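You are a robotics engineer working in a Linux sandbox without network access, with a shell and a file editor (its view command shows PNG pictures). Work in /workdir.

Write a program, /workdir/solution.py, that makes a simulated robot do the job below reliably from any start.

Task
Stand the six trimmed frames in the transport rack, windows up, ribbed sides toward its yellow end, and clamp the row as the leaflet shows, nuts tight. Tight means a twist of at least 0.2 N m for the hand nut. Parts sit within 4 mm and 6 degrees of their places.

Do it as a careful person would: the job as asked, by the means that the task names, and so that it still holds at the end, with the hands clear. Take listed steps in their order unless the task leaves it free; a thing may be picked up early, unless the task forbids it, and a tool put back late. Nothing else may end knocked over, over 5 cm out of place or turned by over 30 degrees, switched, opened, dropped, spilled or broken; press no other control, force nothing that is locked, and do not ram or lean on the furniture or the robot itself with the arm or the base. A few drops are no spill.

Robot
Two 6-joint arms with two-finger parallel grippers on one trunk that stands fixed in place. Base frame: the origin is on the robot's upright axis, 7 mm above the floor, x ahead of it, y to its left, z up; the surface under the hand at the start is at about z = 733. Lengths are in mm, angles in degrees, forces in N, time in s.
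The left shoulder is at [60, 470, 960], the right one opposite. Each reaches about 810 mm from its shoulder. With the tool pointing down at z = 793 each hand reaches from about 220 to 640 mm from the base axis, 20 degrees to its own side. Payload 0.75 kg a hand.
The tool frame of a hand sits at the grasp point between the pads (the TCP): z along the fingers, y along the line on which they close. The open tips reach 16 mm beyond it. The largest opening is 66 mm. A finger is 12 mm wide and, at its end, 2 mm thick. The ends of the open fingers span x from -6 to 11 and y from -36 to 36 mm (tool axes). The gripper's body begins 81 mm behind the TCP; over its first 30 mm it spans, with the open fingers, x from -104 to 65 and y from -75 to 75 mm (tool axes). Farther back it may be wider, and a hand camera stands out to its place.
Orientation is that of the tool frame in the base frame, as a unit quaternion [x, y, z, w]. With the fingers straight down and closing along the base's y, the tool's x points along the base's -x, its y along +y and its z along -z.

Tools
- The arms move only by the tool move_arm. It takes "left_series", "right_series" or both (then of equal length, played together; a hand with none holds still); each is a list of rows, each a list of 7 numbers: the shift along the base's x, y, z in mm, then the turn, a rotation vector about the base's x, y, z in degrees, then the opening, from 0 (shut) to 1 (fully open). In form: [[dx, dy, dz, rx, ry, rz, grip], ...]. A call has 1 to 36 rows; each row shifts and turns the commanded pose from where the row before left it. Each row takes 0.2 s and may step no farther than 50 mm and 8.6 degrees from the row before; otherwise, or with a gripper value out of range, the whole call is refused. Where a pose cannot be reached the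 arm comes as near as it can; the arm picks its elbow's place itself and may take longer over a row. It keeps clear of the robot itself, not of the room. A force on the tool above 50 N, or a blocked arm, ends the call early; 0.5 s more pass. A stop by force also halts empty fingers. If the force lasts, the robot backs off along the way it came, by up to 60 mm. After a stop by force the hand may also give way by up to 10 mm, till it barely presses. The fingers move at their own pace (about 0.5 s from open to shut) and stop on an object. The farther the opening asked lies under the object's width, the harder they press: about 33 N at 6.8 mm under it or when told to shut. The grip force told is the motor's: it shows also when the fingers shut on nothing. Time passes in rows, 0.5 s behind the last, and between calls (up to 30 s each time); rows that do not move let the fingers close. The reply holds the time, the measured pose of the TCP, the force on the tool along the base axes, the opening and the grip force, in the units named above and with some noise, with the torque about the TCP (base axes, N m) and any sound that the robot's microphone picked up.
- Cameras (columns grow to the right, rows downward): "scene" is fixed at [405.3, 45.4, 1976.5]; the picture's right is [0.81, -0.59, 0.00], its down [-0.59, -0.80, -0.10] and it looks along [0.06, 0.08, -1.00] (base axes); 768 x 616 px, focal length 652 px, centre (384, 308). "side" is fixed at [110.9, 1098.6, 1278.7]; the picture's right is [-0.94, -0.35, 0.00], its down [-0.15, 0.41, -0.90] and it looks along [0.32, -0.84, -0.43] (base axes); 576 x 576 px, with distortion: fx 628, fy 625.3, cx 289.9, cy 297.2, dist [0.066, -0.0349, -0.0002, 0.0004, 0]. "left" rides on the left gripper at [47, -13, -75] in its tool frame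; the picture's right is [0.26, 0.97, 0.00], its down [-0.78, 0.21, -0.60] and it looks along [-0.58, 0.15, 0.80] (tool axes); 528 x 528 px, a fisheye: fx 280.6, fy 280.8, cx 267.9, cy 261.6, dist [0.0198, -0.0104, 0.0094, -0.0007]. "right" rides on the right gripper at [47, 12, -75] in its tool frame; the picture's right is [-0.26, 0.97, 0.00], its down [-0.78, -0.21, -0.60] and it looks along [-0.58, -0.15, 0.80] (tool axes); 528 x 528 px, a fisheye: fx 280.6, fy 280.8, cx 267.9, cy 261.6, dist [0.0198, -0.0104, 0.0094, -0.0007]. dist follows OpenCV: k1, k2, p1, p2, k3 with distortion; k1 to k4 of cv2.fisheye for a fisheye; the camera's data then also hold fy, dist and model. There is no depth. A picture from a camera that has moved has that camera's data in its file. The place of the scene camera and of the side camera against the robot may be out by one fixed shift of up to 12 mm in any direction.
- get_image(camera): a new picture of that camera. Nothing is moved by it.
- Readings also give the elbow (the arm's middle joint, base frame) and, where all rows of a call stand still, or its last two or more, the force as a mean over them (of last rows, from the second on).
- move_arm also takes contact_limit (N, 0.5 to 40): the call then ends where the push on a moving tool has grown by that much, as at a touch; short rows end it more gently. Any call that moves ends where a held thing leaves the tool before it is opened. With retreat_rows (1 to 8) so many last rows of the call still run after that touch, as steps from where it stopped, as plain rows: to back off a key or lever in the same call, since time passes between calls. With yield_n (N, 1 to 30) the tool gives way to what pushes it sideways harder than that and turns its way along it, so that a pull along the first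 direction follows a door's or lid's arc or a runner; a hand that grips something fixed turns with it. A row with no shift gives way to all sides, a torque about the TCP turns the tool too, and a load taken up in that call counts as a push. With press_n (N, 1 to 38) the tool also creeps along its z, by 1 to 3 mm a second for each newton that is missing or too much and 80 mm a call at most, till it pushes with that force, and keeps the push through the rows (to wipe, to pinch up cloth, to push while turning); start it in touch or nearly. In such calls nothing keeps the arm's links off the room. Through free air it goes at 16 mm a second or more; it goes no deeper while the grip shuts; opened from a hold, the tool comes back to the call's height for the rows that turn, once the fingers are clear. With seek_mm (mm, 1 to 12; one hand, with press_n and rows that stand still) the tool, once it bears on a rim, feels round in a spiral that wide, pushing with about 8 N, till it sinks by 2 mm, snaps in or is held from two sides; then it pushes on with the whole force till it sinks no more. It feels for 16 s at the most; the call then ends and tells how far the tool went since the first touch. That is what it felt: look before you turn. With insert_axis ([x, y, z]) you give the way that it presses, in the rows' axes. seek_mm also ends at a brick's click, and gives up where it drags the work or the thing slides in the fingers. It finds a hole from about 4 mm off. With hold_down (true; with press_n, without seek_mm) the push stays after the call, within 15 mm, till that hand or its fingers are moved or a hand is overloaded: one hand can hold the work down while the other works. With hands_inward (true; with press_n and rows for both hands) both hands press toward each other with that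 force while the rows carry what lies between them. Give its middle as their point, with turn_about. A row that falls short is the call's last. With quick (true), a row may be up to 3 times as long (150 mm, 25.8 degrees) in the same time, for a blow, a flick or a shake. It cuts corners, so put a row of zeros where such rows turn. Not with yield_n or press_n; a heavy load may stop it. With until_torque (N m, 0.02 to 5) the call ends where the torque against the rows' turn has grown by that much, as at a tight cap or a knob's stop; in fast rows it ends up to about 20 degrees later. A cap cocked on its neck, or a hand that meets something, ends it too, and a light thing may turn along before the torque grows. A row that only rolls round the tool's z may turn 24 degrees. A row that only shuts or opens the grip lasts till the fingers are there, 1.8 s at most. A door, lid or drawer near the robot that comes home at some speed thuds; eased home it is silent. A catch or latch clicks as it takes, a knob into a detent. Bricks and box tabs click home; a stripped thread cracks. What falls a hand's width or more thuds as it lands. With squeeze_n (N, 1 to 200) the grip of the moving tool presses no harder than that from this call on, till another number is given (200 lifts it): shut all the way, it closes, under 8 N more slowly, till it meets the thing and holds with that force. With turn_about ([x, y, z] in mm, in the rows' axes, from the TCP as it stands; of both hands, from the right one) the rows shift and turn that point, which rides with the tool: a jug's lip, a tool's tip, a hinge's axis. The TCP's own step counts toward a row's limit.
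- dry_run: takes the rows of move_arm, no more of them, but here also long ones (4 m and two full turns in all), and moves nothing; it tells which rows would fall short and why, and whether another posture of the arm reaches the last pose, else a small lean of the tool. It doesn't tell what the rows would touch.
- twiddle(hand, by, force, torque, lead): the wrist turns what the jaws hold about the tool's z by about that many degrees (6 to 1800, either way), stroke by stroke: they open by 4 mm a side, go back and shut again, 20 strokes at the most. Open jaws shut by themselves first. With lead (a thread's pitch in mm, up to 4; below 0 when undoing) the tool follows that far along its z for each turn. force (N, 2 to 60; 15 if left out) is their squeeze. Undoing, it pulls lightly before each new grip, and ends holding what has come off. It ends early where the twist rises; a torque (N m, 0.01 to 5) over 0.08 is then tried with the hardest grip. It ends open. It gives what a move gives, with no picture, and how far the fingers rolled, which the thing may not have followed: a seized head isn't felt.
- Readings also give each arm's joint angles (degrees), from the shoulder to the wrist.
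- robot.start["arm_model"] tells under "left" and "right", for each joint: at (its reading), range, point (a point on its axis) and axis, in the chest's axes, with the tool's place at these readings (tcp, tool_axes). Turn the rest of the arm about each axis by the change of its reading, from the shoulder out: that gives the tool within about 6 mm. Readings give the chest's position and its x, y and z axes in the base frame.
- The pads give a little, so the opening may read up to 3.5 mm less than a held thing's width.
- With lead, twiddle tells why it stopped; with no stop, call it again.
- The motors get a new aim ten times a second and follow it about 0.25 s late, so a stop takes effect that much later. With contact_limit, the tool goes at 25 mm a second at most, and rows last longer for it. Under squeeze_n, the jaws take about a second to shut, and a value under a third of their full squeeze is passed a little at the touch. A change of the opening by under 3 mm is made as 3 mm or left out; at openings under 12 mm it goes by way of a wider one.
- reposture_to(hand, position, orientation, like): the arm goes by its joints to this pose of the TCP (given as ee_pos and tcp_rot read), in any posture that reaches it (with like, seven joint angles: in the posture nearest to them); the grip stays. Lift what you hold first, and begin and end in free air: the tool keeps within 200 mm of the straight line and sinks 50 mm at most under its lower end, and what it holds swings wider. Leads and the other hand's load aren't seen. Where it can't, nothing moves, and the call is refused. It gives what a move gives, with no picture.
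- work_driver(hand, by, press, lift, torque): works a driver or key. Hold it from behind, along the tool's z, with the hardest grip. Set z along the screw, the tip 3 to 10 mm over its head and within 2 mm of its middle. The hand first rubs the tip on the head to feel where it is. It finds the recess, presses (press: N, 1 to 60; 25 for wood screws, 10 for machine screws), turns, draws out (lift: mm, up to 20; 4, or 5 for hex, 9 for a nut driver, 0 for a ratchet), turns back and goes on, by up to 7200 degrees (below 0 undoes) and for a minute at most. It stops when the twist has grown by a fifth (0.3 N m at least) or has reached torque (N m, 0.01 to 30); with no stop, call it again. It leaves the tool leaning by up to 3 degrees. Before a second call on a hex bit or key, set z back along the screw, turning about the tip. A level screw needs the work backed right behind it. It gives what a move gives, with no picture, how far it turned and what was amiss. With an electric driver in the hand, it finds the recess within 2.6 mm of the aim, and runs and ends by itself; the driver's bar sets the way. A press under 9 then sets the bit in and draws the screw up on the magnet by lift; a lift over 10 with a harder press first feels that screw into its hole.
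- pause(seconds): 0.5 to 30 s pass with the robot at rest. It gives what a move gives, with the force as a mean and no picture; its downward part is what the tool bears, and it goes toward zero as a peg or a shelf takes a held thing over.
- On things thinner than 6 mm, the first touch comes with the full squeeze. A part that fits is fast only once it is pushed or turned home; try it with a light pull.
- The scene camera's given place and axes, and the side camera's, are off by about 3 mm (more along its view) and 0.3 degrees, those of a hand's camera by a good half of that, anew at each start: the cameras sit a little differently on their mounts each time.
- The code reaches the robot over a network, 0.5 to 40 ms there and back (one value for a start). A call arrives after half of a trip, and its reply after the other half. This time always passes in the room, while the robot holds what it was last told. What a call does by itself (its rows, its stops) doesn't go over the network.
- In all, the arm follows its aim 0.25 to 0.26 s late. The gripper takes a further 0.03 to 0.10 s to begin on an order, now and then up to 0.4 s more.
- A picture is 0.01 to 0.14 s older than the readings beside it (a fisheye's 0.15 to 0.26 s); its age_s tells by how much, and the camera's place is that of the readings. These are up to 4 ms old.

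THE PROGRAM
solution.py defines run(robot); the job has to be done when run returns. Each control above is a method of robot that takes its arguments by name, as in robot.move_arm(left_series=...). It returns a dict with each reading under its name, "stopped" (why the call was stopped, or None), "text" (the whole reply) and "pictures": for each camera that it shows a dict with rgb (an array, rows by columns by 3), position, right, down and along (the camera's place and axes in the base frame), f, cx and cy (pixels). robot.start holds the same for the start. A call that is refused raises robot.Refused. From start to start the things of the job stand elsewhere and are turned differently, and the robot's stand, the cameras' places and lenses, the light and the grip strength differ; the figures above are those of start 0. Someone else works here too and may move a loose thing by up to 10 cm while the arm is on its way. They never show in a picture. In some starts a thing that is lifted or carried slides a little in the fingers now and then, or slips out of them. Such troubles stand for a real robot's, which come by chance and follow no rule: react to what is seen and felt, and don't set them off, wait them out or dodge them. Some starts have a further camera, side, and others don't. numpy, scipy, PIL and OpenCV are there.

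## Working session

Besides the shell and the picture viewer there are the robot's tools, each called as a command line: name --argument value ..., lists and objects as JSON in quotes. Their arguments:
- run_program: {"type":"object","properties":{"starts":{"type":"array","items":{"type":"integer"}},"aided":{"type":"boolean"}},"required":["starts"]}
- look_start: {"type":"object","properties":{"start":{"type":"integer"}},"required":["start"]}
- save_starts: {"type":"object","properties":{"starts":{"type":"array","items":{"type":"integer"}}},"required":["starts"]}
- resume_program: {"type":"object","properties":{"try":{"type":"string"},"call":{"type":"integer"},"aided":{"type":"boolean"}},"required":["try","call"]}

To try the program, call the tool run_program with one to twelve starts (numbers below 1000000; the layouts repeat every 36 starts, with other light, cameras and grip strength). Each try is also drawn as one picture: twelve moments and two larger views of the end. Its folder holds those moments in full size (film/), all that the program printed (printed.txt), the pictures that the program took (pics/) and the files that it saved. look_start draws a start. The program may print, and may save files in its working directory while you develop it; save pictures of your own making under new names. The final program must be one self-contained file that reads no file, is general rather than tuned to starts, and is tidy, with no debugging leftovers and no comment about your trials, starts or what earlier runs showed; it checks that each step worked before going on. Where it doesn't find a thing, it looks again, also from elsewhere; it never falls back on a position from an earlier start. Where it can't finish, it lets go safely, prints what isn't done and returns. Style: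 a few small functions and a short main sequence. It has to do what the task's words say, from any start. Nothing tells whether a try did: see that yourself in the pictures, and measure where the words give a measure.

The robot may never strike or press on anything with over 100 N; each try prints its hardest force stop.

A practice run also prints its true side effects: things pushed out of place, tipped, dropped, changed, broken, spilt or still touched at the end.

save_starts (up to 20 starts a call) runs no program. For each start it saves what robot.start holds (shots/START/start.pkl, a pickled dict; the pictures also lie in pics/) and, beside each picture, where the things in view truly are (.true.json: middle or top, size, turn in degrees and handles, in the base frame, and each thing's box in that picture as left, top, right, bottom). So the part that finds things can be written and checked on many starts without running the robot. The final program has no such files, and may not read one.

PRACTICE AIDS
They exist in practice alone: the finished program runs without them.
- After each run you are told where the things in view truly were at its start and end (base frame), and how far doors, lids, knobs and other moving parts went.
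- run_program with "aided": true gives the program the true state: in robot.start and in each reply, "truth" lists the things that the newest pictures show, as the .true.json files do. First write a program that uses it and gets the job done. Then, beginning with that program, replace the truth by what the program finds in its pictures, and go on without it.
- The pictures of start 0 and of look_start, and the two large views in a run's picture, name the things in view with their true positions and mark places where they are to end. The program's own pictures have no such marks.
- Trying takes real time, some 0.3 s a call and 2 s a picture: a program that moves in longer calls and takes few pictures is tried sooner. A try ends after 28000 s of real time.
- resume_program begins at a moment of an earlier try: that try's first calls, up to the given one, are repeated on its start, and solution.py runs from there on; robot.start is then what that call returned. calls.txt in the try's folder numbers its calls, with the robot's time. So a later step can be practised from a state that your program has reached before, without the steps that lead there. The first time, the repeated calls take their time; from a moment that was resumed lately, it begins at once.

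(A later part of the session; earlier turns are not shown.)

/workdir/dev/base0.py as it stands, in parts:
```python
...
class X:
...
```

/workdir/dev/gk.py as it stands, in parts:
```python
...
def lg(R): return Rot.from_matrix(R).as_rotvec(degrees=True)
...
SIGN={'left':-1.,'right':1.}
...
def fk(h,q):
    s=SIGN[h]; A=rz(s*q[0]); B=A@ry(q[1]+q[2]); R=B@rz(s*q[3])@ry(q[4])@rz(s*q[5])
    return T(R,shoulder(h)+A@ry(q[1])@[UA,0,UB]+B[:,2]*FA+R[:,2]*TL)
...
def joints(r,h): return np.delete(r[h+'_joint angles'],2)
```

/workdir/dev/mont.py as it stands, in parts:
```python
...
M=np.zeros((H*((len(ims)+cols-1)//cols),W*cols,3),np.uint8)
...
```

```bash
cd /workdir; cat dev/vis0.py; cat dev/mont.py; cat dev/meas.py; cat dev/kfit2.py
```

```text
from gk import *
from scipy.ndimage import map_coordinates
np.set_printoptions(suppress=True,precision=2,linewidth=200)
PAINT=dict(table=(40,115,95),black=(22,22,22),white=(235,235,235),grey=(135,135,135),yellow=(200,160,20),red=(170,35,35),blue=(30,60,150),wood=(150,100,50),steel=(170,170,170))
PN=list(PAINT)
def box(paint,x,y,z): return ('box',PN.index(paint),np.array([x[0],y[0],z[0]],float),np.array([x[1],y[1],z[1]],float))
def cyl(paint,x,y,r,z): return ('cyl',PN.index(paint),np.array([x-r,y-r,z[0]],float),np.array([x+r,y+r,z[1]],float))
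def pm(a): return (-a,a)
MODELS={
'transport rack':[box('grey',(-185,160),pm(98),(-95,-85)),box('yellow',(160,185),pm(98),(-95,-85))],
'foam pad':[box('white',pm(10),pm(88),pm(45))],
'hold-down bar':[box('white',pm(185),pm(15),(-2,8))],
'hand nut':[cyl('red',0,0,15,pm(8))],
'spacer tube':[cyl('blue',0,0,10,pm(78))],
'peg board':[box('wood',pm(55),pm(35),(-20,-10))],
'trimmed frame':[box('black',pm(92),pm(75),pm(18))],
}
def cast(scene,o,D):
    best=np.full(len(D),1e5); paint=np.zeros(len(D),int); who=np.full(len(D),-1); face=np.zeros(len(D),int)
    for i,(parts,M) in enumerate(scene):
        ol=M[:3,:3].T@(o-M[:3,3]); d=D@M[:3,:3]+1e-12
        for k,p,lo,hi in parts:
            a,b=(lo-ol)/d,(hi-ol)/d; n,f=np.minimum(a,b),np.maximum(a,b)
            if k=='cyl':
                c=ol[:2]-(lo+hi)[:2]/2; A=(d[:,:2]**2).sum(1); B=d[:,:2]@c; disc=B*B-A*(c@c-((hi[0]-lo[0])/2)**2)
                s=np.sqrt(np.maximum(disc,0)); n[:,0]=n[:,1]=(-B-s)/A; f[:,0]=f[:,1]=(-B+s)/A
            t=n.max(1); hit=(t<f.min(1))&(t>0)&(t<best)
            best[hit]=t[hit]; paint[hit]=p; who[hit]=i; face[hit]=n.argmax(1)[hit]
    return best,paint,who,face
def edges(parts,eye,step=6):
    P=[];Dn=[];K=[]
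    for j,(k,p,lo,hi) in enumerate(parts):
        segs=[]
        if k=='box':
            for ax in range(3):
                for u in(lo,hi):
                    for v in(lo,hi):
                        a=np.zeros(3);a[(ax+1)%3]=u[(ax+1)%3];a[(ax+2)%3]=v[(ax+2)%3];b=a.copy();a[ax]=lo[ax];b[ax]=hi[ax];segs.append((a,b))
        else:
            c=(lo+hi)/2;r=(hi[0]-lo[0])/2;e=(eye-c)[:2];a0=np.arctan2(e[1],e[0]);da=np.arccos(min(1,r/np.linalg.norm(e)))
            for a in(a0-da,a0+da):
                xy=c[:2]+r*np.array([np.cos(a),np.sin(a)]);segs.append((np.r_[xy,lo[2]],np.r_[xy,hi[2]]))
            a=np.arange(20)*np.pi/10
            for z in(lo[2],hi[2]):
                P.append(np.c_[c[0]+r*np.cos(a),c[1]+r*np.sin(a),a*0+z]);Dn.append(np.c_[-np.sin(a),np.cos(a),a*0]);K+=[j]*20
        for a,b in segs:
            L=np.linalg.norm(b-a);n=int(L/step)
            if n: P.append(a+(b-a)*((np.arange(n)+.5)/n)[:,None]);Dn.append(np.tile((b-a)/L,(n,1)));K+=[j]*n
    return np.vstack(P),np.vstack(Dn),np.array(K)
def feat(rgb): return np.sqrt(np.asarray(rgb,np.float32)+4)
def samp(img,uv):
    s=uv.shape[:-1]; m=uv.reshape(-1,s[-1] if len(s)>1 else 1,2).astype(np.float32)
    return cv2.remap(img,m,None,cv2.INTER_LINEAR,borderMode=cv2.BORDER_REPLICATE).reshape(*s,*img.shape[2:])
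def samples(scene,c,C,use,mask,same=False,step=6):
    out=[]
    for i in use:
        parts,M=scene[i]; P,D,K=edges(parts,ap(inv(M),C[:3,3]),step); out.append((P,ap(M,P),D@M[:3,:3].T,np.full(len(P),i),K))
    L,P,D,I,K=(np.concatenate(a) for a in zip(*out)); Ci=inv(C)
    uv=proj(c,ap(Ci,P)); t=proj(c,ap(Ci,P+D*.1))-uv; n=t[:,::-1]*[1,-1]/(np.linalg.norm(t,axis=1)[:,None]+1e-12)
    H,W=mask.shape; ok=(ap(Ci,P)[:,2]>5)&(uv>3).all(1)&(uv<[W-4,H-4]).all(1)
    ok[ok]=mask[uv[ok,1].astype(int),uv[ok,0].astype(int)]
    L,P,I,K,uv,n=L[ok],P[ok],I[ok],K[ok],uv[ok],n[ok]; d=np.linalg.norm(P-C[:3,3],axis=1)
    a=cast(scene,C[:3,3],ray(c,uv+n*.7)@C[:3,:3].T); b=cast(scene,C[:3,3],ray(c,uv-n*.7)@C[:3,:3].T); m=cast(scene,C[:3,3],(P-C[:3,3])/d[:,None])
    ok=(m[0]>d-.5)&((a[1]!=b[1])|(same&((a[3]!=b[3])|(abs(a[0]-b[0])>8))))
    return dict(L=L[ok],P=P[ok],I=I[ok],K=K[ok],uv=uv[ok],n=n[ok],a=a[1][ok],b=b[1][ok])
def search(F,S,pal,R):
    e=pal[S['a']]-pal[S['b']]; e/=np.linalg.norm(e,axis=1)[:,None]
    t=np.arange(-R-2,R+2.1,.5); v=(samp(F,S['uv'][:,None]+S['n'][:,None]*t[:,None])*e[:,None]).sum(2)
    g=v[:,4:]-v[:,:-4]; t=t[2:-2]
    j=np.argmax(g[:,2:-2]*np.exp(-.5*(t[2:-2]/(R*1.2))**2),1)+2; r=np.arange(len(j))
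    y0,y1,y2=g[r,j-2],g[r,j],g[r,j+2]; off=t[j]+np.clip(.5*(y0-y2)/np.minimum(y0-2*y1+y2,-1e-6),-1,1)
    return off,y1
def fitcam(scene,c,C,rgb,use,mask,pivot,coarse=True):
    F=cv2.GaussianBlur(feat(rgb),(0,0),.7); pal=feat(list(PAINT.values()))
    if coarse:
      for span,st,sg in((8,1,3),(1.2,.4,1.5)):
        S=samples(scene,c,C,use,mask,step=10); e=pal[S['a']]-pal[S['b']]; e/=np.linalg.norm(e,axis=1)[:,None]
        B=cv2.GaussianBlur(F,(0,0),sg); g=np.arange(-span,span+.01,st); W=np.stack(np.meshgrid(g,g,g[::2]),-1).reshape(-1,3)
        A=C[:3,:3]; Rs=rv(W@A.T)
        Pc=(np.einsum('nj,kji->kni',S['P']-pivot,Rs)+pivot-C[:3,3])@A
        uv=proj(c,Pc); sc=np.clip(((samp(B,uv+S['n']*sg)-samp(B,uv-S['n']*sg))*e).sum(-1),-1,3).mean(1)
        Rb=Rs[sc.argmax()]; C=T(Rb,pivot-Rb@pivot)@C
    for R in(7,5,3,2,2):
        S=samples(scene,c,C,use,mask); off,g=search(F,S,pal,R); ok=g>.7
        tg=S['uv']+S['n']*off[:,None]
        def mv(x): Rb=rv(x[3:]); return T(Rb,pivot-Rb@pivot+x[:3])@C
        def res(x): return np.r_[((proj(c,ap(inv(mv(x)),S['P']))-tg)*S['n']).sum(1)[ok],x*.02]
        f=least_squares(res,np.zeros(6),loss='cauchy',f_scale=R/4); C=mv(f.x)
    S['tg']=tg;S['ok']=ok
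    return C,S,f
def load(run):
    L=pickle.load(open(f'../runs/{run}/log.pkl','rb'))
    for d in L: d['rgb']=cv2.imread(f"../runs/{run}/{d['name']}.png")[:,:,::-1].copy()
    return L
def truth(L):
    th={}
    for d in L:
        for t in d['truth']:
            if t['name'] in MODELS: th[t['name'],tuple(t['centre'])]=t
    return list(th.values())
def handmask(L,h):
    m=np.percentile([d['rgb'].max(2) for d in L if d['cam']==h],85,axis=0)>75
    return cv2.erode(m.astype(np.uint8),np.ones((9,9)))>0
def overlay(rgb,S,sc=2,gam=.7,col=(0,0,255)):
    im=cv2.resize((255*(rgb[:,:,::-1]/255)**gam).astype(np.uint8),None,fx=sc,fy=sc,interpolation=cv2.INTER_CUBIC)
    for p in S['uv']:
        x,y=np.round((p+.5)*sc-.5).astype(int); im[y:y+2,x:x+2]=col
    return im
import cv2,numpy as np,sys
# usage: mont.py out cols scale [rot] files...
out,cols,sc=sys.argv[1],int(sys.argv[2]),float(sys.argv[3])
fs=sys.argv[4:]
rot=False;gam=1
while fs[0] in('rot',) or fs[0].startswith('g='):
    if fs[0]=='rot': rot=True
    else: gam=float(fs[0][2:])
    fs=fs[1:]
ims=[cv2.imread(f) for f in fs]
if rot: ims=[i[::-1,::-1] for i in ims]
ims=[(255*(i/255.)**gam).astype(np.uint8) for i in ims]
ims=[cv2.resize(i,None,fx=sc,fy=sc,interpolation=cv2.INTER_AREA if sc<1 else cv2.INTER_CUBIC) for i in ims]
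H=max(i.shape[0] for i in ims);W=max(i.shape[1] for i in ims)
M=np.zeros((H*((len(ims)+cols-1)//cols),W*cols,3),np.uint8)
for k,i in enumerate(ims):
    i=np.ascontiguousarray(i); cv2.putText(i,fs[k].split('/')[-1][:-4],(3,12),0,0.4,(0,255,255),1)
    M[k//cols*H:k//cols*H+i.shape[0],k%cols*W:k%cols*W+i.shape[1]]=i
cv2.imwrite(out,M)
from vis0 import *
KP=pickle.load(open('kposes9.pkl','rb')); L=[]
for r in('005_start9','007_start9'):
    for d in load(r):
        if d['cam'] in SIGN and 'own' not in d['name']: d['C']=KP[r,d['name']]; d['id']=r[:3]+d['name'][:4]; L.append(d)
by={d['id']:d for d in L}
th=truth(L); masks={h:handmask(L,h) for h in SIGN}
for d in L: d['F']=cv2.GaussianBlur(feat(d['rgb']),(0,0),.7)
pal=feat(list(PAINT.values()))
def refine(scene,i,pics,Rs=(4,2),maxd=420):
    for R in Rs:
        ob=[]; M=scene[i][1]
        for d in pics:
            if np.linalg.norm(d['C'][:3,3]-M[:3,3])>maxd: continue
            S=samples(scene,d['pic'],d['C'],[i],masks[d['cam']])
            if len(S['uv'])<10: continue
            off,g=search(d['F'],S,pal,R); S['tg']=S['uv']+S['n']*off[:,None]; ob.append((d,{k:v[g>.7] for k,v in S.items()}))
        mv=lambda x:M@T(rv(x[3:]),x[:3])
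        f=least_squares(lambda x:np.concatenate([((proj(d['pic'],ap(inv(d['C'])@mv(x),S['L']))-S['tg'])*S['n']).sum(1) for d,S in ob]+[x*.01]),np.zeros(6),loss='cauchy',f_scale=.5)
        scene[i]=(scene[i][0],mv(f.x))
    return mv(f.x),np.median(abs(f.fun))
def grid(im,u,v,sc,st=10):
    im=np.ascontiguousarray(im)
    for a in range(int(np.ceil(u[0]/st))*st,int(u[1])+1,st):
        x=int((a-u[0])*sc); im[::5,min(x,im.shape[1]-1)]=(0,255,255); cv2.putText(im,str(a),(x-8,10),0,.33,(0,0,255),1)
    for a in range(int(np.ceil(v[0]/st))*st,int(v[1])+1,st):
        y=int((v[1]-a)*sc); im[min(y,im.shape[0]-1),::5]=(0,255,255); cv2.putText(im,str(a),(0,y+4),0,.33,(0,0,255),1)
    return im
def plane(axes,u,v,w,sc):
    U,V=np.meshgrid(np.arange(u[0],u[1],1/sc),np.arange(v[1],v[0],-1/sc)); P=np.zeros((*U.shape,3))+w; P[...,axes[0]]=U;P[...,axes[1]]=V; return P
def ortho(d,M,axes,u,v,w,sc=4,gam=.55,gain=1):
    im=samp(d['rgb'][:,:,::-1].copy(),proj(d['pic'],ap(inv(d['C'])@M,plane(axes,u,v,w,sc))))
    return grid(np.clip(255*gain*(im/255)**gam,0,255).astype(np.uint8),u,v,sc)
def tomo(M,axes,u,v,ws,sc,maxd=330,st=5):
    acc=0;n=0
    for d in L:
        P=plane(axes,u,v,ws[len(ws)//2],sc); dist=np.linalg.norm(ap(M,P.mean((0,1)))-d['C'][:3,3])
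        if dist>maxd: continue
        s=0;m=0
        for w in ws:
            uv=proj(d['pic'],ap(inv(d['C'])@M,plane(axes,u,v,w,sc))); ok=(samp(masks[d['cam']].astype(np.float32),uv)>.9)&(uv>3).all(2)&(uv<524).all(2)
            f=cv2.GaussianBlur(samp(feat(d['rgb']),uv),(0,0),1.2); s=s+np.stack(np.gradient(f,axis=(0,1)))*ok[...,None]; m=m+ok
        g=np.sqrt((s**2).sum((0,3)))/np.maximum(m,len(ws)/2); g=np.minimum(g,np.percentile(g,97)+1e-9)/(np.percentile(g,97)+1e-2); acc=acc+g/dist**2
    im=(255*np.clip(acc/np.percentile(acc,99.9),0,1)**1.5).astype(np.uint8)
    return grid(np.dstack([im]*3),u,v,sc,st)
if __name__=='__main__':
    MODELS['transport rack'][:]=[box('grey',(-185,155),pm(98),(-95,-85)),box('yellow',(155,185),pm(98),(-95,-85)),box('grey',pm(158),(-97,97),(-85,-75))]
    scene=[(MODELS[t['name']],thingT(t)) for t in th]
    for i,t in enumerate(th):
        if t['name'] in('transport rack','foam pad'):
            M,e=refine(scene,i,L[::2]+L[61:68]); print(t['name'],(M-thingT(t))[:3,3],lg(M[:3,:3]@thingT(t)[:3,:3].T),e)
            if t['name']=='transport rack': K=M
    pickle.dump(scene,open('scene9.pkl','wb'))
    a=tomo(K,(0,2),(35,190),(-100,-65),np.linspace(-80,80,9),10)
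    b=np.hstack([tomo(K,(1,2),(-105,-75),(-100,-65),[20,55,63,70,98,105,112,140],10),tomo(K,(1,2),(75,105),(-100,-65),[20,55,63,70,98,105,112,140],10),tomo(K,(0,1),(155,185),(-17.5,17.5),np.linspace(0,85,9),10),tomo(K,(0,1),(-185,-155),(-17.5,17.5),np.linspace(0,85,9),10)])
    c=ortho(by['007p005'],K,(1,2),(-8,8),(82.5,100),170,20)
    b=np.hstack([b,c]); cv2.imwrite('m.png',np.vstack([a[:,:b.shape[1]],b]))
from kfit import *
def fk2(h,q,y):
    s=SIGN[h]; e=lambda k:T(rv(y[6*k+3:6*k+6]),y[6*k:6*k+3])
    return T(p=shoulder(h))@e(0)@T(rz(s*q[0]))@e(1)@T(ry(q[1]))@T(p=[UA,0,UB])@e(2)@T(ry(q[2]))@T(p=[0,0,FA])@e(3)@T(rz(s*q[3]))@e(4)@T(ry(q[4]))@e(5)@T(rz(s*q[5]))@T(p=[0,0,TL])
for run in('005_start9','005_start4','005_start0'):
    BA=pickle.load(open(f'ba_{run}.pkl','rb')); D=[]; Al=[]
    for r in sorted({k[0] for k in BA}):
        for d in pickle.load(open(f'../runs/{r}/log.pkl','rb')):
            if d['cam'] in SIGN:
                d['q']=fineq(d,d['cam']); d['m']=inv(fk(d['cam'],d['q']))@camT(d['pic']); d['key']=(r,d['name']); Al.append(d)
            if (r,d['name']) in BA and BA[r,d['name']][1]>600: d['C']=BA[r,d['name']][0]; D.append(d)
    def cam(d,x):
        h=d['cam']; y=x[7:49] if h=='left' else x[49:]
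        return fk2(h,d['q'],y)@d['m']@T(rv(y[39:42]),y[36:39])
    def meas(C,x):
        Cm=C.copy(); Cm[:3,3]=(Cm[:3,3]-[500,0,800])*(1+x[6]/100); Cm=T(rv(x[3:6]),x[:3])@Cm; Cm[:3,3]+=[500,0,800]; return Cm
    def res(x,full=False):
        out=[]
        for d in D:
            C=cam(d,x); Cm=meas(d['C'],x); out.append(np.r_[(Cm-C)[:3,3],lg(Cm[:3,:3]@C[:3,:3].T)*8]*2)
        if full: return np.array(out)/[1,1,1,8,8,8]/2
        p=np.tile([.5]*3+[3.]*3,7); p[[5,10,16,23,28,35]]=.3
        return np.r_[np.ravel(out),x*np.r_[[.05]*6,3,p,p]]
    n=91;x=np.zeros(n)
    for it in range(3):
        r=res(x); J=np.array([(res(x+e*1e-4)-r)/1e-4 for e in np.eye(n)]).T; dx=x*0
        for k in range(10):
            w=1/(1+((r+J@dx)/(2 if k else 100))**2); w[-n:]=1; dx=-np.linalg.solve(J.T*w@J,J.T*w@r)
        x=x+dx
    r=res(x,True); print(run,'rms',r.std(0),'med',np.median(abs(r),0),'G',x[:7])
    print(np.c_[x[7:49].reshape(7,6),x[49:].reshape(7,6)])
    if run=='005_start9': pickle.dump({d['key']:cam(d,x) for d in Al},open('kposes9.pkl','wb'))
    rr=np.array([lg(cam(d,x)[:3,:3].T@meas(d['C'],x)[:3,:3]) for d in D]); print('cam frame',rr.std(0))
```

View /workdir/start0/pics/000_scene.png

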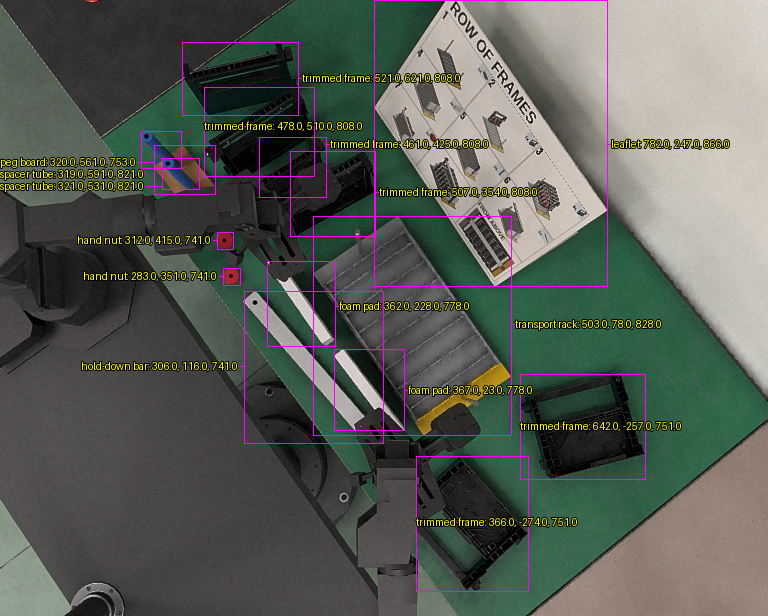

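View /workdir/start0/pics/000_side.png

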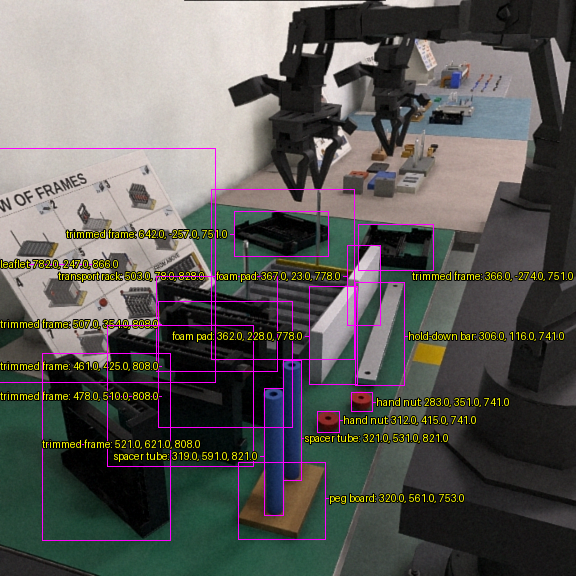

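```bash
cd /workdir; ls runs/004_start0 runs/007_start9; cat dev/summ.txt | head -60; cat shots/0/pics/000_scene.true.json | head -c 3000
```

```text
runs/004_start0:
calls.txt
film
film.png
log.pkl
p000_left_leaf.png
p001_left_leaf.png
p002_left_leaf.png
p003_left_leaf.png
p004_left_leaf.png
p005_left_leaf.png
p006_left_leaf.png
p007_left_leaf.png
p008_left_leaf.png
p009_left_rack.png
p010_scene_.png
p011_side_.png
p012_left_rack.png
p013_left_fr.png
p014_left_fr.png
p015_right_fr.png
p016_right_fr.png
p017_right_fr.png
pics
printed.txt
solution.py

runs/007_start9:
calls.txt
film
film.png
log.pkl
moves.pkl
p000_scene_.png
p001_right_rack.png
p002_right_rack.png
p003_right_rack.png
p004_right_rack.png
p005_right_stud.png
p006_right_stud.png
p007_right_bar.png
p008_right_bar.png
p009_right_lying.png
p010_right_lying.png
p011_right_lying.png
p012_right_lying.png
p013_right_lying.png
p014_right_lying.png
p015_right_lying.png
p016_right_lying.png
p017_right_lying.png
p018_left_stand.png
p019_left_stand.png
p020_left_stand.png
p021_left_stand.png
p022_left_stand.png
p023_left_stand.png
p024_left_stand.png
p025_left_nut.png
p026_left_nut.png
p027_left_nut.png
p028_left_nut.png
p029_left_tube.png
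p030_left_tube.png
p031_right_hand.png
p032_left_own.png
p033_right_hand.png
p034_right_hand.png
p035_right_hand.png
p036_right_hand.png
p037_right_hand.png
p038_left_own.png
p039_left_own.png
p040_left_own.png
p041_left_own.png
p042_left_own.png
p043_left_own.png
pics
printed.txt
solution.py
== 0 ['scene', 'right', 'left', 'side'] [394.2, 286.6, 1036.4] [346.8, -70.3, 1027.2] scene [ 405.3   45.4 1976.5] 652.3 (616, 768, 3) side [ 110.9 1098.6 1278.7]
   foam pad [20.0, 176.0, 90.0] (362,228,778 y-1 t0) (367,23,778 y1 t0)
   hand nut [30.0, 30.0, 16.0] (283,351,741 y-136 t0) (312,415,741 y14 t0)
   hold-down bar [370.0, 30.0, 16.0] (306,116,741 y-85 t0)
   leaflet [420.0, 193.0, 265.0] (782,247,866 y-93 t0)
   peg board [110.0, 70.0, 40.0] (320,561,753 y-88 t0)
   spacer tube [20.0, 20.0, 156.0] (319,591,821 y-88 t0) (321,531,821 y-88 t0)
   transport rack [370.0, 196.0, 190.0] (503,78,828 y-92 t0)
   trimmed frame [190.0, 150.0, 36.0] (507,354,808 y-6 t90) (461,425,808 y177 t90) (478,510,808 y-3 t90) (521,621,808 y157 t90) (366,-274,751 y96 t0) (642,-257,751 y-22 t0)
== 1 ['scene', 'right', 'left', 'side'] [372.8, 190.1, 1001.5] [277.6, -82.5, 1067.5] scene [ 168.7   49.2 1924.7] 699.6 (616, 768, 3) side [  14.9 1268.7 1365.6]
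   foam pad  (280,139,782 y12 t0) (338,-49,782 y-4 t0)
   hand nut  (218,254,745 y105 t0) (342,239,745 y112 t0)
   hold-down bar  (244,37,745 y-83 t0)
   leaflet [420.0, 193.0, 265.0] (750,84,870 y-83 t0)
   peg board  (245,419,757 y-59 t0)
   spacer tube  (230,444,826 y-59 t0) (261,393,826 y-59 t0)
   transport rack [370.0, 196.0, 190.0] (516,12,832 y-74 t0)
   trimmed frame  (480,289,812 y4 t90) (438,353,812 y-168 t90) (414,426,812 y12 t90) (428,511,812 y-174 t90) (405,-390,755 y99 t0) (677,-321,755 y-160 t0)
== 2 ['scene', 'right', 'left', 'side'] [378.7, 178.2, 996.2] [390.8, -148.3, 964.0] scene [ 659.1   77.8 1950.2] 610.9 (616, 768, 3) side [ 138.   961.8 1086.9]
   foam pad  (414,172,793 y-5 t0) (426,-113,793 y-4 t0)
   hand nut  (348,264,756 y-101 t0) (452,455,756 y-87 t0)
   hold-down bar  (338,-8,756 y-97 t0)
   peg board  (368,377,768 y-89 t0)
   spacer tube  (368,407,837 y-89 t0) (369,347,837 y-89 t0)
   transport rack [370.0, 196.0, 190.0] (578,-31,843 y-91 t0)
   trimmed frame  (556,228,823 y-9 t90) (574,309,823 y178 t90) (557,376,823 y-5 t90) (655,468,823 y-176 t90) (426,-354,766 y-84 t0) (654,-419,766 y-168 t0)
== 3 ['scene', 'right', 'left', 'side'] [381.1, 172.8, 988.6] [359.1, -213.3, 1052.8] scene [ 216.3 -107.2 1945.7] 661.8 (616, 768, 3) side [ 294.1  955.3 1261.6]
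   foam pad  (356,55,776 y5 t0) (353,-178,776 y-1 t0)
   hand nut  (296,191,739 y105 t0) (659,185,739 y-116 t0)
   hold-down bar  (293,-36,739 y-93 t0)
   peg board  (307,325,751 y-82 t0)
   spacer tube  (303,354,819 y-82 t0) (311,295,819 y-82 t0)
   transport rack [370.0, 196.0, 190.0] (537,-63,826 y104 t0)
   trimmed frame  (501,191,806 y-2 t90) (538,262,806 y-178 t90) (542,329,806 y-3 t90) (469,426,806 y-171 t90) (327,-406,749 y-83 t0) (657,-432,749 y152 t0)
== 4 ['scene', 'right', 'left', 'side'] [326.4, 718.9, 1052.5] [275.8, -90.1, 1073.5] scene [ 200.5   74.4 1983.3] 765.5 (616, 768, 3) side [-207.7 1779.9 1243.7]
   foam pad  (426,110,781 y-14 t0) (373,-117,781 y-12 t0)
   hand nut  (376,222,744 y170 t0) (647,472,744 y-150 t0)
   hold-down bar  (335,-16,744 y-101 t0)
   red knob  (607,814,746 y-102 t0)
   spacer tube  (450,360,824 y-107 t0) (432,303,824 y-107 t0)
   transport rack [370.0, 196.0, 190.0] (532,-22,831 y-103 t0)
   trimmed frame  (584,194,811 y-11 t90) (644,259,811 y165 t90) (616,337,811 y-13 t90) (639,391,811 y167 t90) (313,-322,754 y-96 t0) (530,-388,754 y-64 t0)
== 5 ['scene', 'right', 'left', 'side'] [327.1, 137.8, 1036.9] [274.3, -95.0, 1068.8] scene [ 228.4  366.2 1881.3] 554.2 (616, 768, 3) side [  -42.9 -1292.4  1125.8]
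   foam pad  (370,109,790 y-2 t0) (352,-93,790 y-10 t0)
   hand nut  (346,449,753 y49 t0) (445,521,753 y-84 t0)
   hold-down bar  (290,-24,753 y-95 t0)
   peg board  (355,285,765 y-97 t0)
   spacer tube  (359,315,833 y-97 t0) (351,255,833 y-97 t0)
   transport rack [370.0, 196.0, 190.0] (512,-42,840 y-90 t0)
   trimmed frame  (566,200,820 y8 t90) (541,278,820 y177 t90) (528,356,820 y-2 t90) (533,421,820 y176 t90) (321,-434,763 y-96 t0) (596,-381,763 y-140 t0)
== 6 ['scene', 'right', 'left', 'side'] [308.7, 173.2, 1084.9] [350.1, -51.9, 997.7] scene [ 509.3 -185.2 2316.9] 684.4 (616, 768, 3) side [ 261.  1074.7 1251.8]
   foam pad  (424,148,793 y-11 t0) (398,-76,793 y0 t0)
   hand nut  (426,453,756 y133 t0) (503,585,756 y-81 t0)
   hold-down bar  (346,-7,756 y-93 t0)
   peg board  (409,352,768 y-85 t0)
   spacer tube  (406,382,836 y-85 t0) (411,322,836 y-85 t0)
   transport rack [370.0, 196.0, 190.0] (573,42,843 y-97 t0)
   trimmed frame  (578,286,823 y-2 t90) (574,346,823 y175 t90) (578,415,823 y-4 t90) (612,478,823 y180 t90) (415,-326,766 y83 t0) (690,-316,766 y-72 t0)
== 7 ['scene', 'right', 'left', 'side'] [314.9, 729.8, 1032.9] [334.4, -117.1, 1009.3] scene [ 195.6  120.7 1979.4] 777.3 (616, 768, 3) side [ -60.6 1027.5 1178.6]
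   foam pad  (401,101,781 y-3 t0) (409,-116,781 y-15 t0)
{"time_s": 0.0, "things": [{"name": "transport rack", "centre": [503.0, 78.0, 828.0], "size": [370.0, 196.0, 190.0], "yaw": -92.0, "tilt": 0, "foot_top_z": [733.0, 923.0], "box": [313, 216, 511, 435]}, {"name": "trimmed frame", "centre": [507.0, 354.0, 808.0], "size": [190.0, 150.0, 36.0], "yaw": -6.0, "tilt": 90, "foot_top_z": [733.0, 883.0], "box": [290, 151, 375, 236]}, {"name": "trimmed frame", "centre": [461.0, 425.0, 808.0], "size": [190.0, 150.0, 36.0], "yaw": 177.0, "tilt": 90, "foot_top_z": [733.0, 883.0], "box": [259, 137, 326, 197]}, {"name": "trimmed frame", "centre": [478.0, 510.0, 808.0], "size": [190.0, 150.0, 36.0], "yaw": -3.0, "tilt": 90, "foot_top_z": [733.0, 883.0], "box": [204, 87, 314, 176]}, {"name": "trimmed frame", "centre": [521.0, 621.0, 808.0], "size": [190.0, 150.0, 36.0], "yaw": 157.0, "tilt": 90, "foot_top_z": [733.0, 883.0], "box": [182, 42, 298, 115]}, {"name": "trimmed frame", "centre": [366.0, -274.0, 751.0], "size": [190.0, 150.0, 36.0], "yaw": 96.0, "tilt": 0, "foot_top_z": [733.0, 769.0], "box": [416, 456, 528, 591]}, {"name": "trimmed frame", "centre": [642.0, -257.0, 751.0], "size": [190.0, 150.0, 36.0], "yaw": -22.0, "tilt": 0, "foot_top_z": [733.0, 769.0], "box": [520, 374, 645, 479]}, {"name": "foam pad", "centre": [362.0, 228.0, 778.0], "size": [20.0, 176.0, 90.0], "yaw": -1.0, "tilt": 0, "foot_top_z": [733.0, 823.0], "box": [267, 261, 335, 346]}, {"name": "spacer tube", "centre": [319.0, 591.0, 821.0], "size": [20.0, 20.0, 156.0], "yaw": -88.0, "tilt": 0, "foot_top_z": [743.0, 899.0], "box": [141, 131, 181, 168]}, {"name": "foam pad", "centre": [367.0, 23.0, 778.0], "size": [20.0, 176.0, 90.0], "yaw": 1.0, "tilt": 0, "foot_top_z": [733.0, 823.0], "box": [334, 349, 404, 430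]}, {"name": "spacer tube", "centre": [321.0, 531.0, 821.0], "size": [20.0, 20.0, 156.0], "yaw": -88.0, "tilt": 0, "foot_top_z": [743.0, 899.0], "box": [162, 158, 199, 189]}, {"name": "hold-down bar", "centre": [306.0, 116.0, 741.0], "size": [370.0, 30.0, 16.0], "yaw": -85.0, "tilt": 0, "foot_top_z": [733.0, 749.0], "box": [244, 291, 383, 443]}, {"name": "hand nut", "centre": [283.0, 351.0, 741.0], "size": [30.0, 30.0, 16.0], "yaw": -136.0, "tilt": 0, "foot_top_z": [733.0, 749.0], "box": [223, 268, 240, 285]}, {"name": "hand nut", "centre": [312.0, 415.0, 741.0], "size": [30.0, 30.0, 16.0], "yaw": 14.0, "tilt": 0, "foot_top_z": [733.0, 749.0], "box": [217, 232, 233, 249]}, {"name": "peg board", "centre": [320.0, 561.0, 753.0], "size": [110.0, 70.0, 40.0], "yaw": -88.0, "tilt": 0, "foot_top_z": [733.0, 773.0], "box": [154, 145, 215, 194]}, {"name": "leaflet", "centre": [782.0, 247.0, 866.0], "size": [420.0, 193.0, 265.0], "yaw": -93.0, "tilt": 0, "foot_top_z": [733.0, 998.0], "box": [374, 0, 607, 286]}]}
```

```bash
cd /workdir; python3 dev/mont.py dev/m.png 3 1.0 rot runs/004_start0/p00{0,1,2,3,4,5}_left_leaf.png; python3 dev/mont.py dev/m2.png 4 0.8 rot g=0.55 runs/007_start9/p00{1,3,5,7,9}*.png runs/007_start9/p01{1,3,5,8}*.png runs/007_start9/p02{0,2,4}*.png
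```

```text
(no output)
```

View /workdir/dev/m.png

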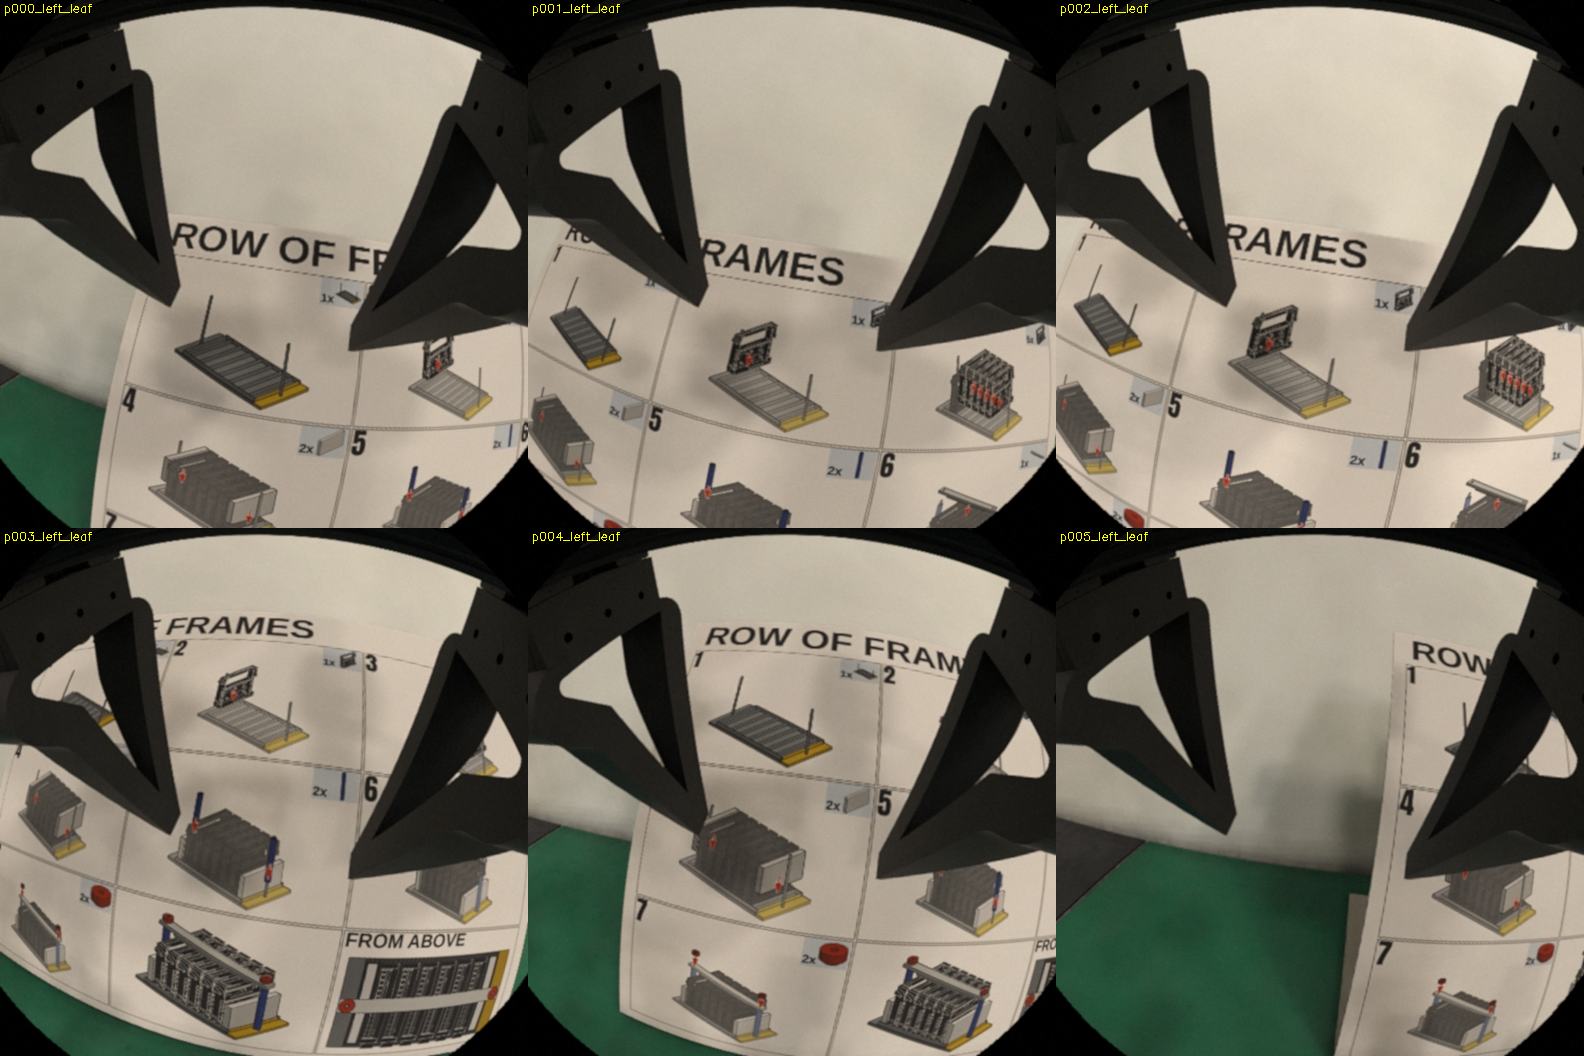

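View /workdir/dev/m2.png

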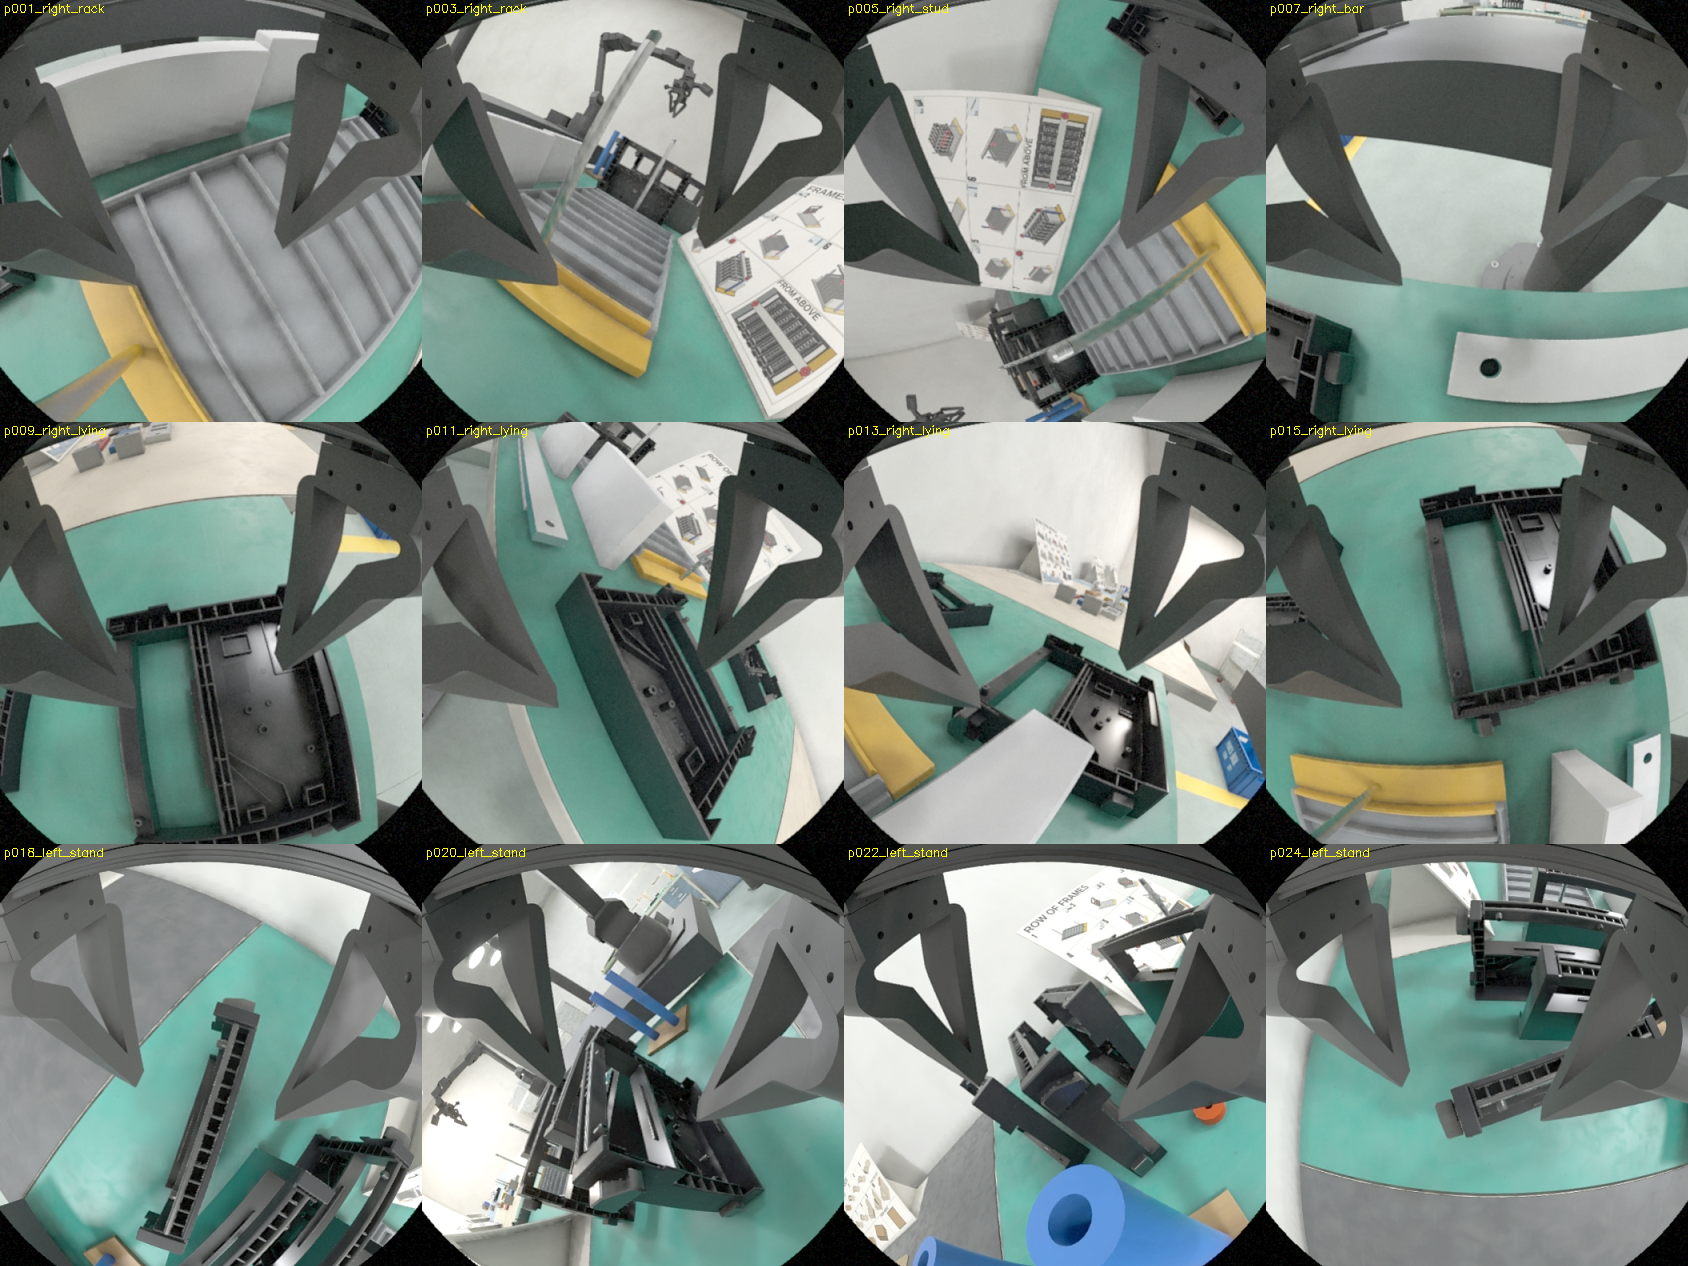

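```bash
cd /workdir; cat dev/gk.py dev/base0.py > solution.py; cat >> solution.py <<'E'
def run(robot):
    x=X(robot); rng=np.random.default_rng(1); log=[]
    Q={}
    for h in SIGN:
        q=np.array([-20.,0,80,0,70,0]); M=fk(h,q)
        r=robot.reposture_to(hand=h,position=M[:3,3].tolist(),orientation=Rot.from_matrix(M[:3,:3]).as_quat().tolist(),like=np.insert(q,2,0).tolist()); Q[h]=q
        print(r['text'][:300])
    def both(N,extra=0):
        n=int(max(1,np.ceil(max(np.abs(N[h]-Q[h]).sum() for h in SIGN)/7),np.ceil(max(np.abs(N[h]-Q[h])[:3].sum() for h in SIGN)/3)))
        ser={}
        for h in SIGN:
            Ms=[fk(h,Q[h]+(N[h]-Q[h])*i/n) for i in range(n+1)]
            ser[h]=[[float(v) for v in(*(b-a)[:3,3],*lg(b[:3,:3]@a[:3,:3].T),1)] for a,b in zip(Ms,Ms[1:])]+[[0,0,0,0,0,0,1]]*extra
        for i in range(0,n+extra,36): r=robot.move_arm(**{h+'_series':ser[h][i:i+36] for h in SIGN})
        for h in SIGN: Q[h]=N[h]
        log.append((dict(Q),{k:v for k,v in r.items() if k not in('pictures','truth','text')}))
    for k in range(30):
        N={}
        for h in SIGN:
            while True:
                q=rng.uniform([-25,-25,28,-120,20,-150],[15,60,130,120,110,150])
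                ok=all(fk(h,Q[h]+(q-Q[h])*s)[2,3]>1060 and fk(h,Q[h]+(q-Q[h])*s)[0,3]>280 for s in np.linspace(.1,1,10)) and fk(h,q)[2,3]<1150 and fk(h,q)[2,2]<.1
                if ok: break
            N[h]=q
        both(N)
        for j in range(2):
            s={h:rng.choice([-1,1],6) for h in SIGN} if j==0 else {h:-s[h] for h in SIGN}
            both({h:Q[h]+s[h]*[.8,3,1.5,1.2,1,1] for h in SIGN})
            for i in range(3): both({h:Q[h]+s[h]*[.5,.2,.05][i] for h in SIGN})
    pickle.dump(log,open('fr.pkl','wb'))
    for h in SIGN:
        for d in(0,.1,1):
            q=Q[h]+d; M=fk(h,q); t=r['time']
            r=robot.reposture_to(hand=h,position=M[:3,3].tolist(),orientation=Rot.from_matrix(M[:3,:3]).as_quat().tolist(),like=np.insert(q,2,0).tolist())
            print(r['time']-t,joints(r,h)-q)
E
python3 dev/mont.py dev/m.png 3 1.0 g=0.5 runs/007_start9/p03{1,3,4,5,6,7}*.png
```

```text
(no output)
```

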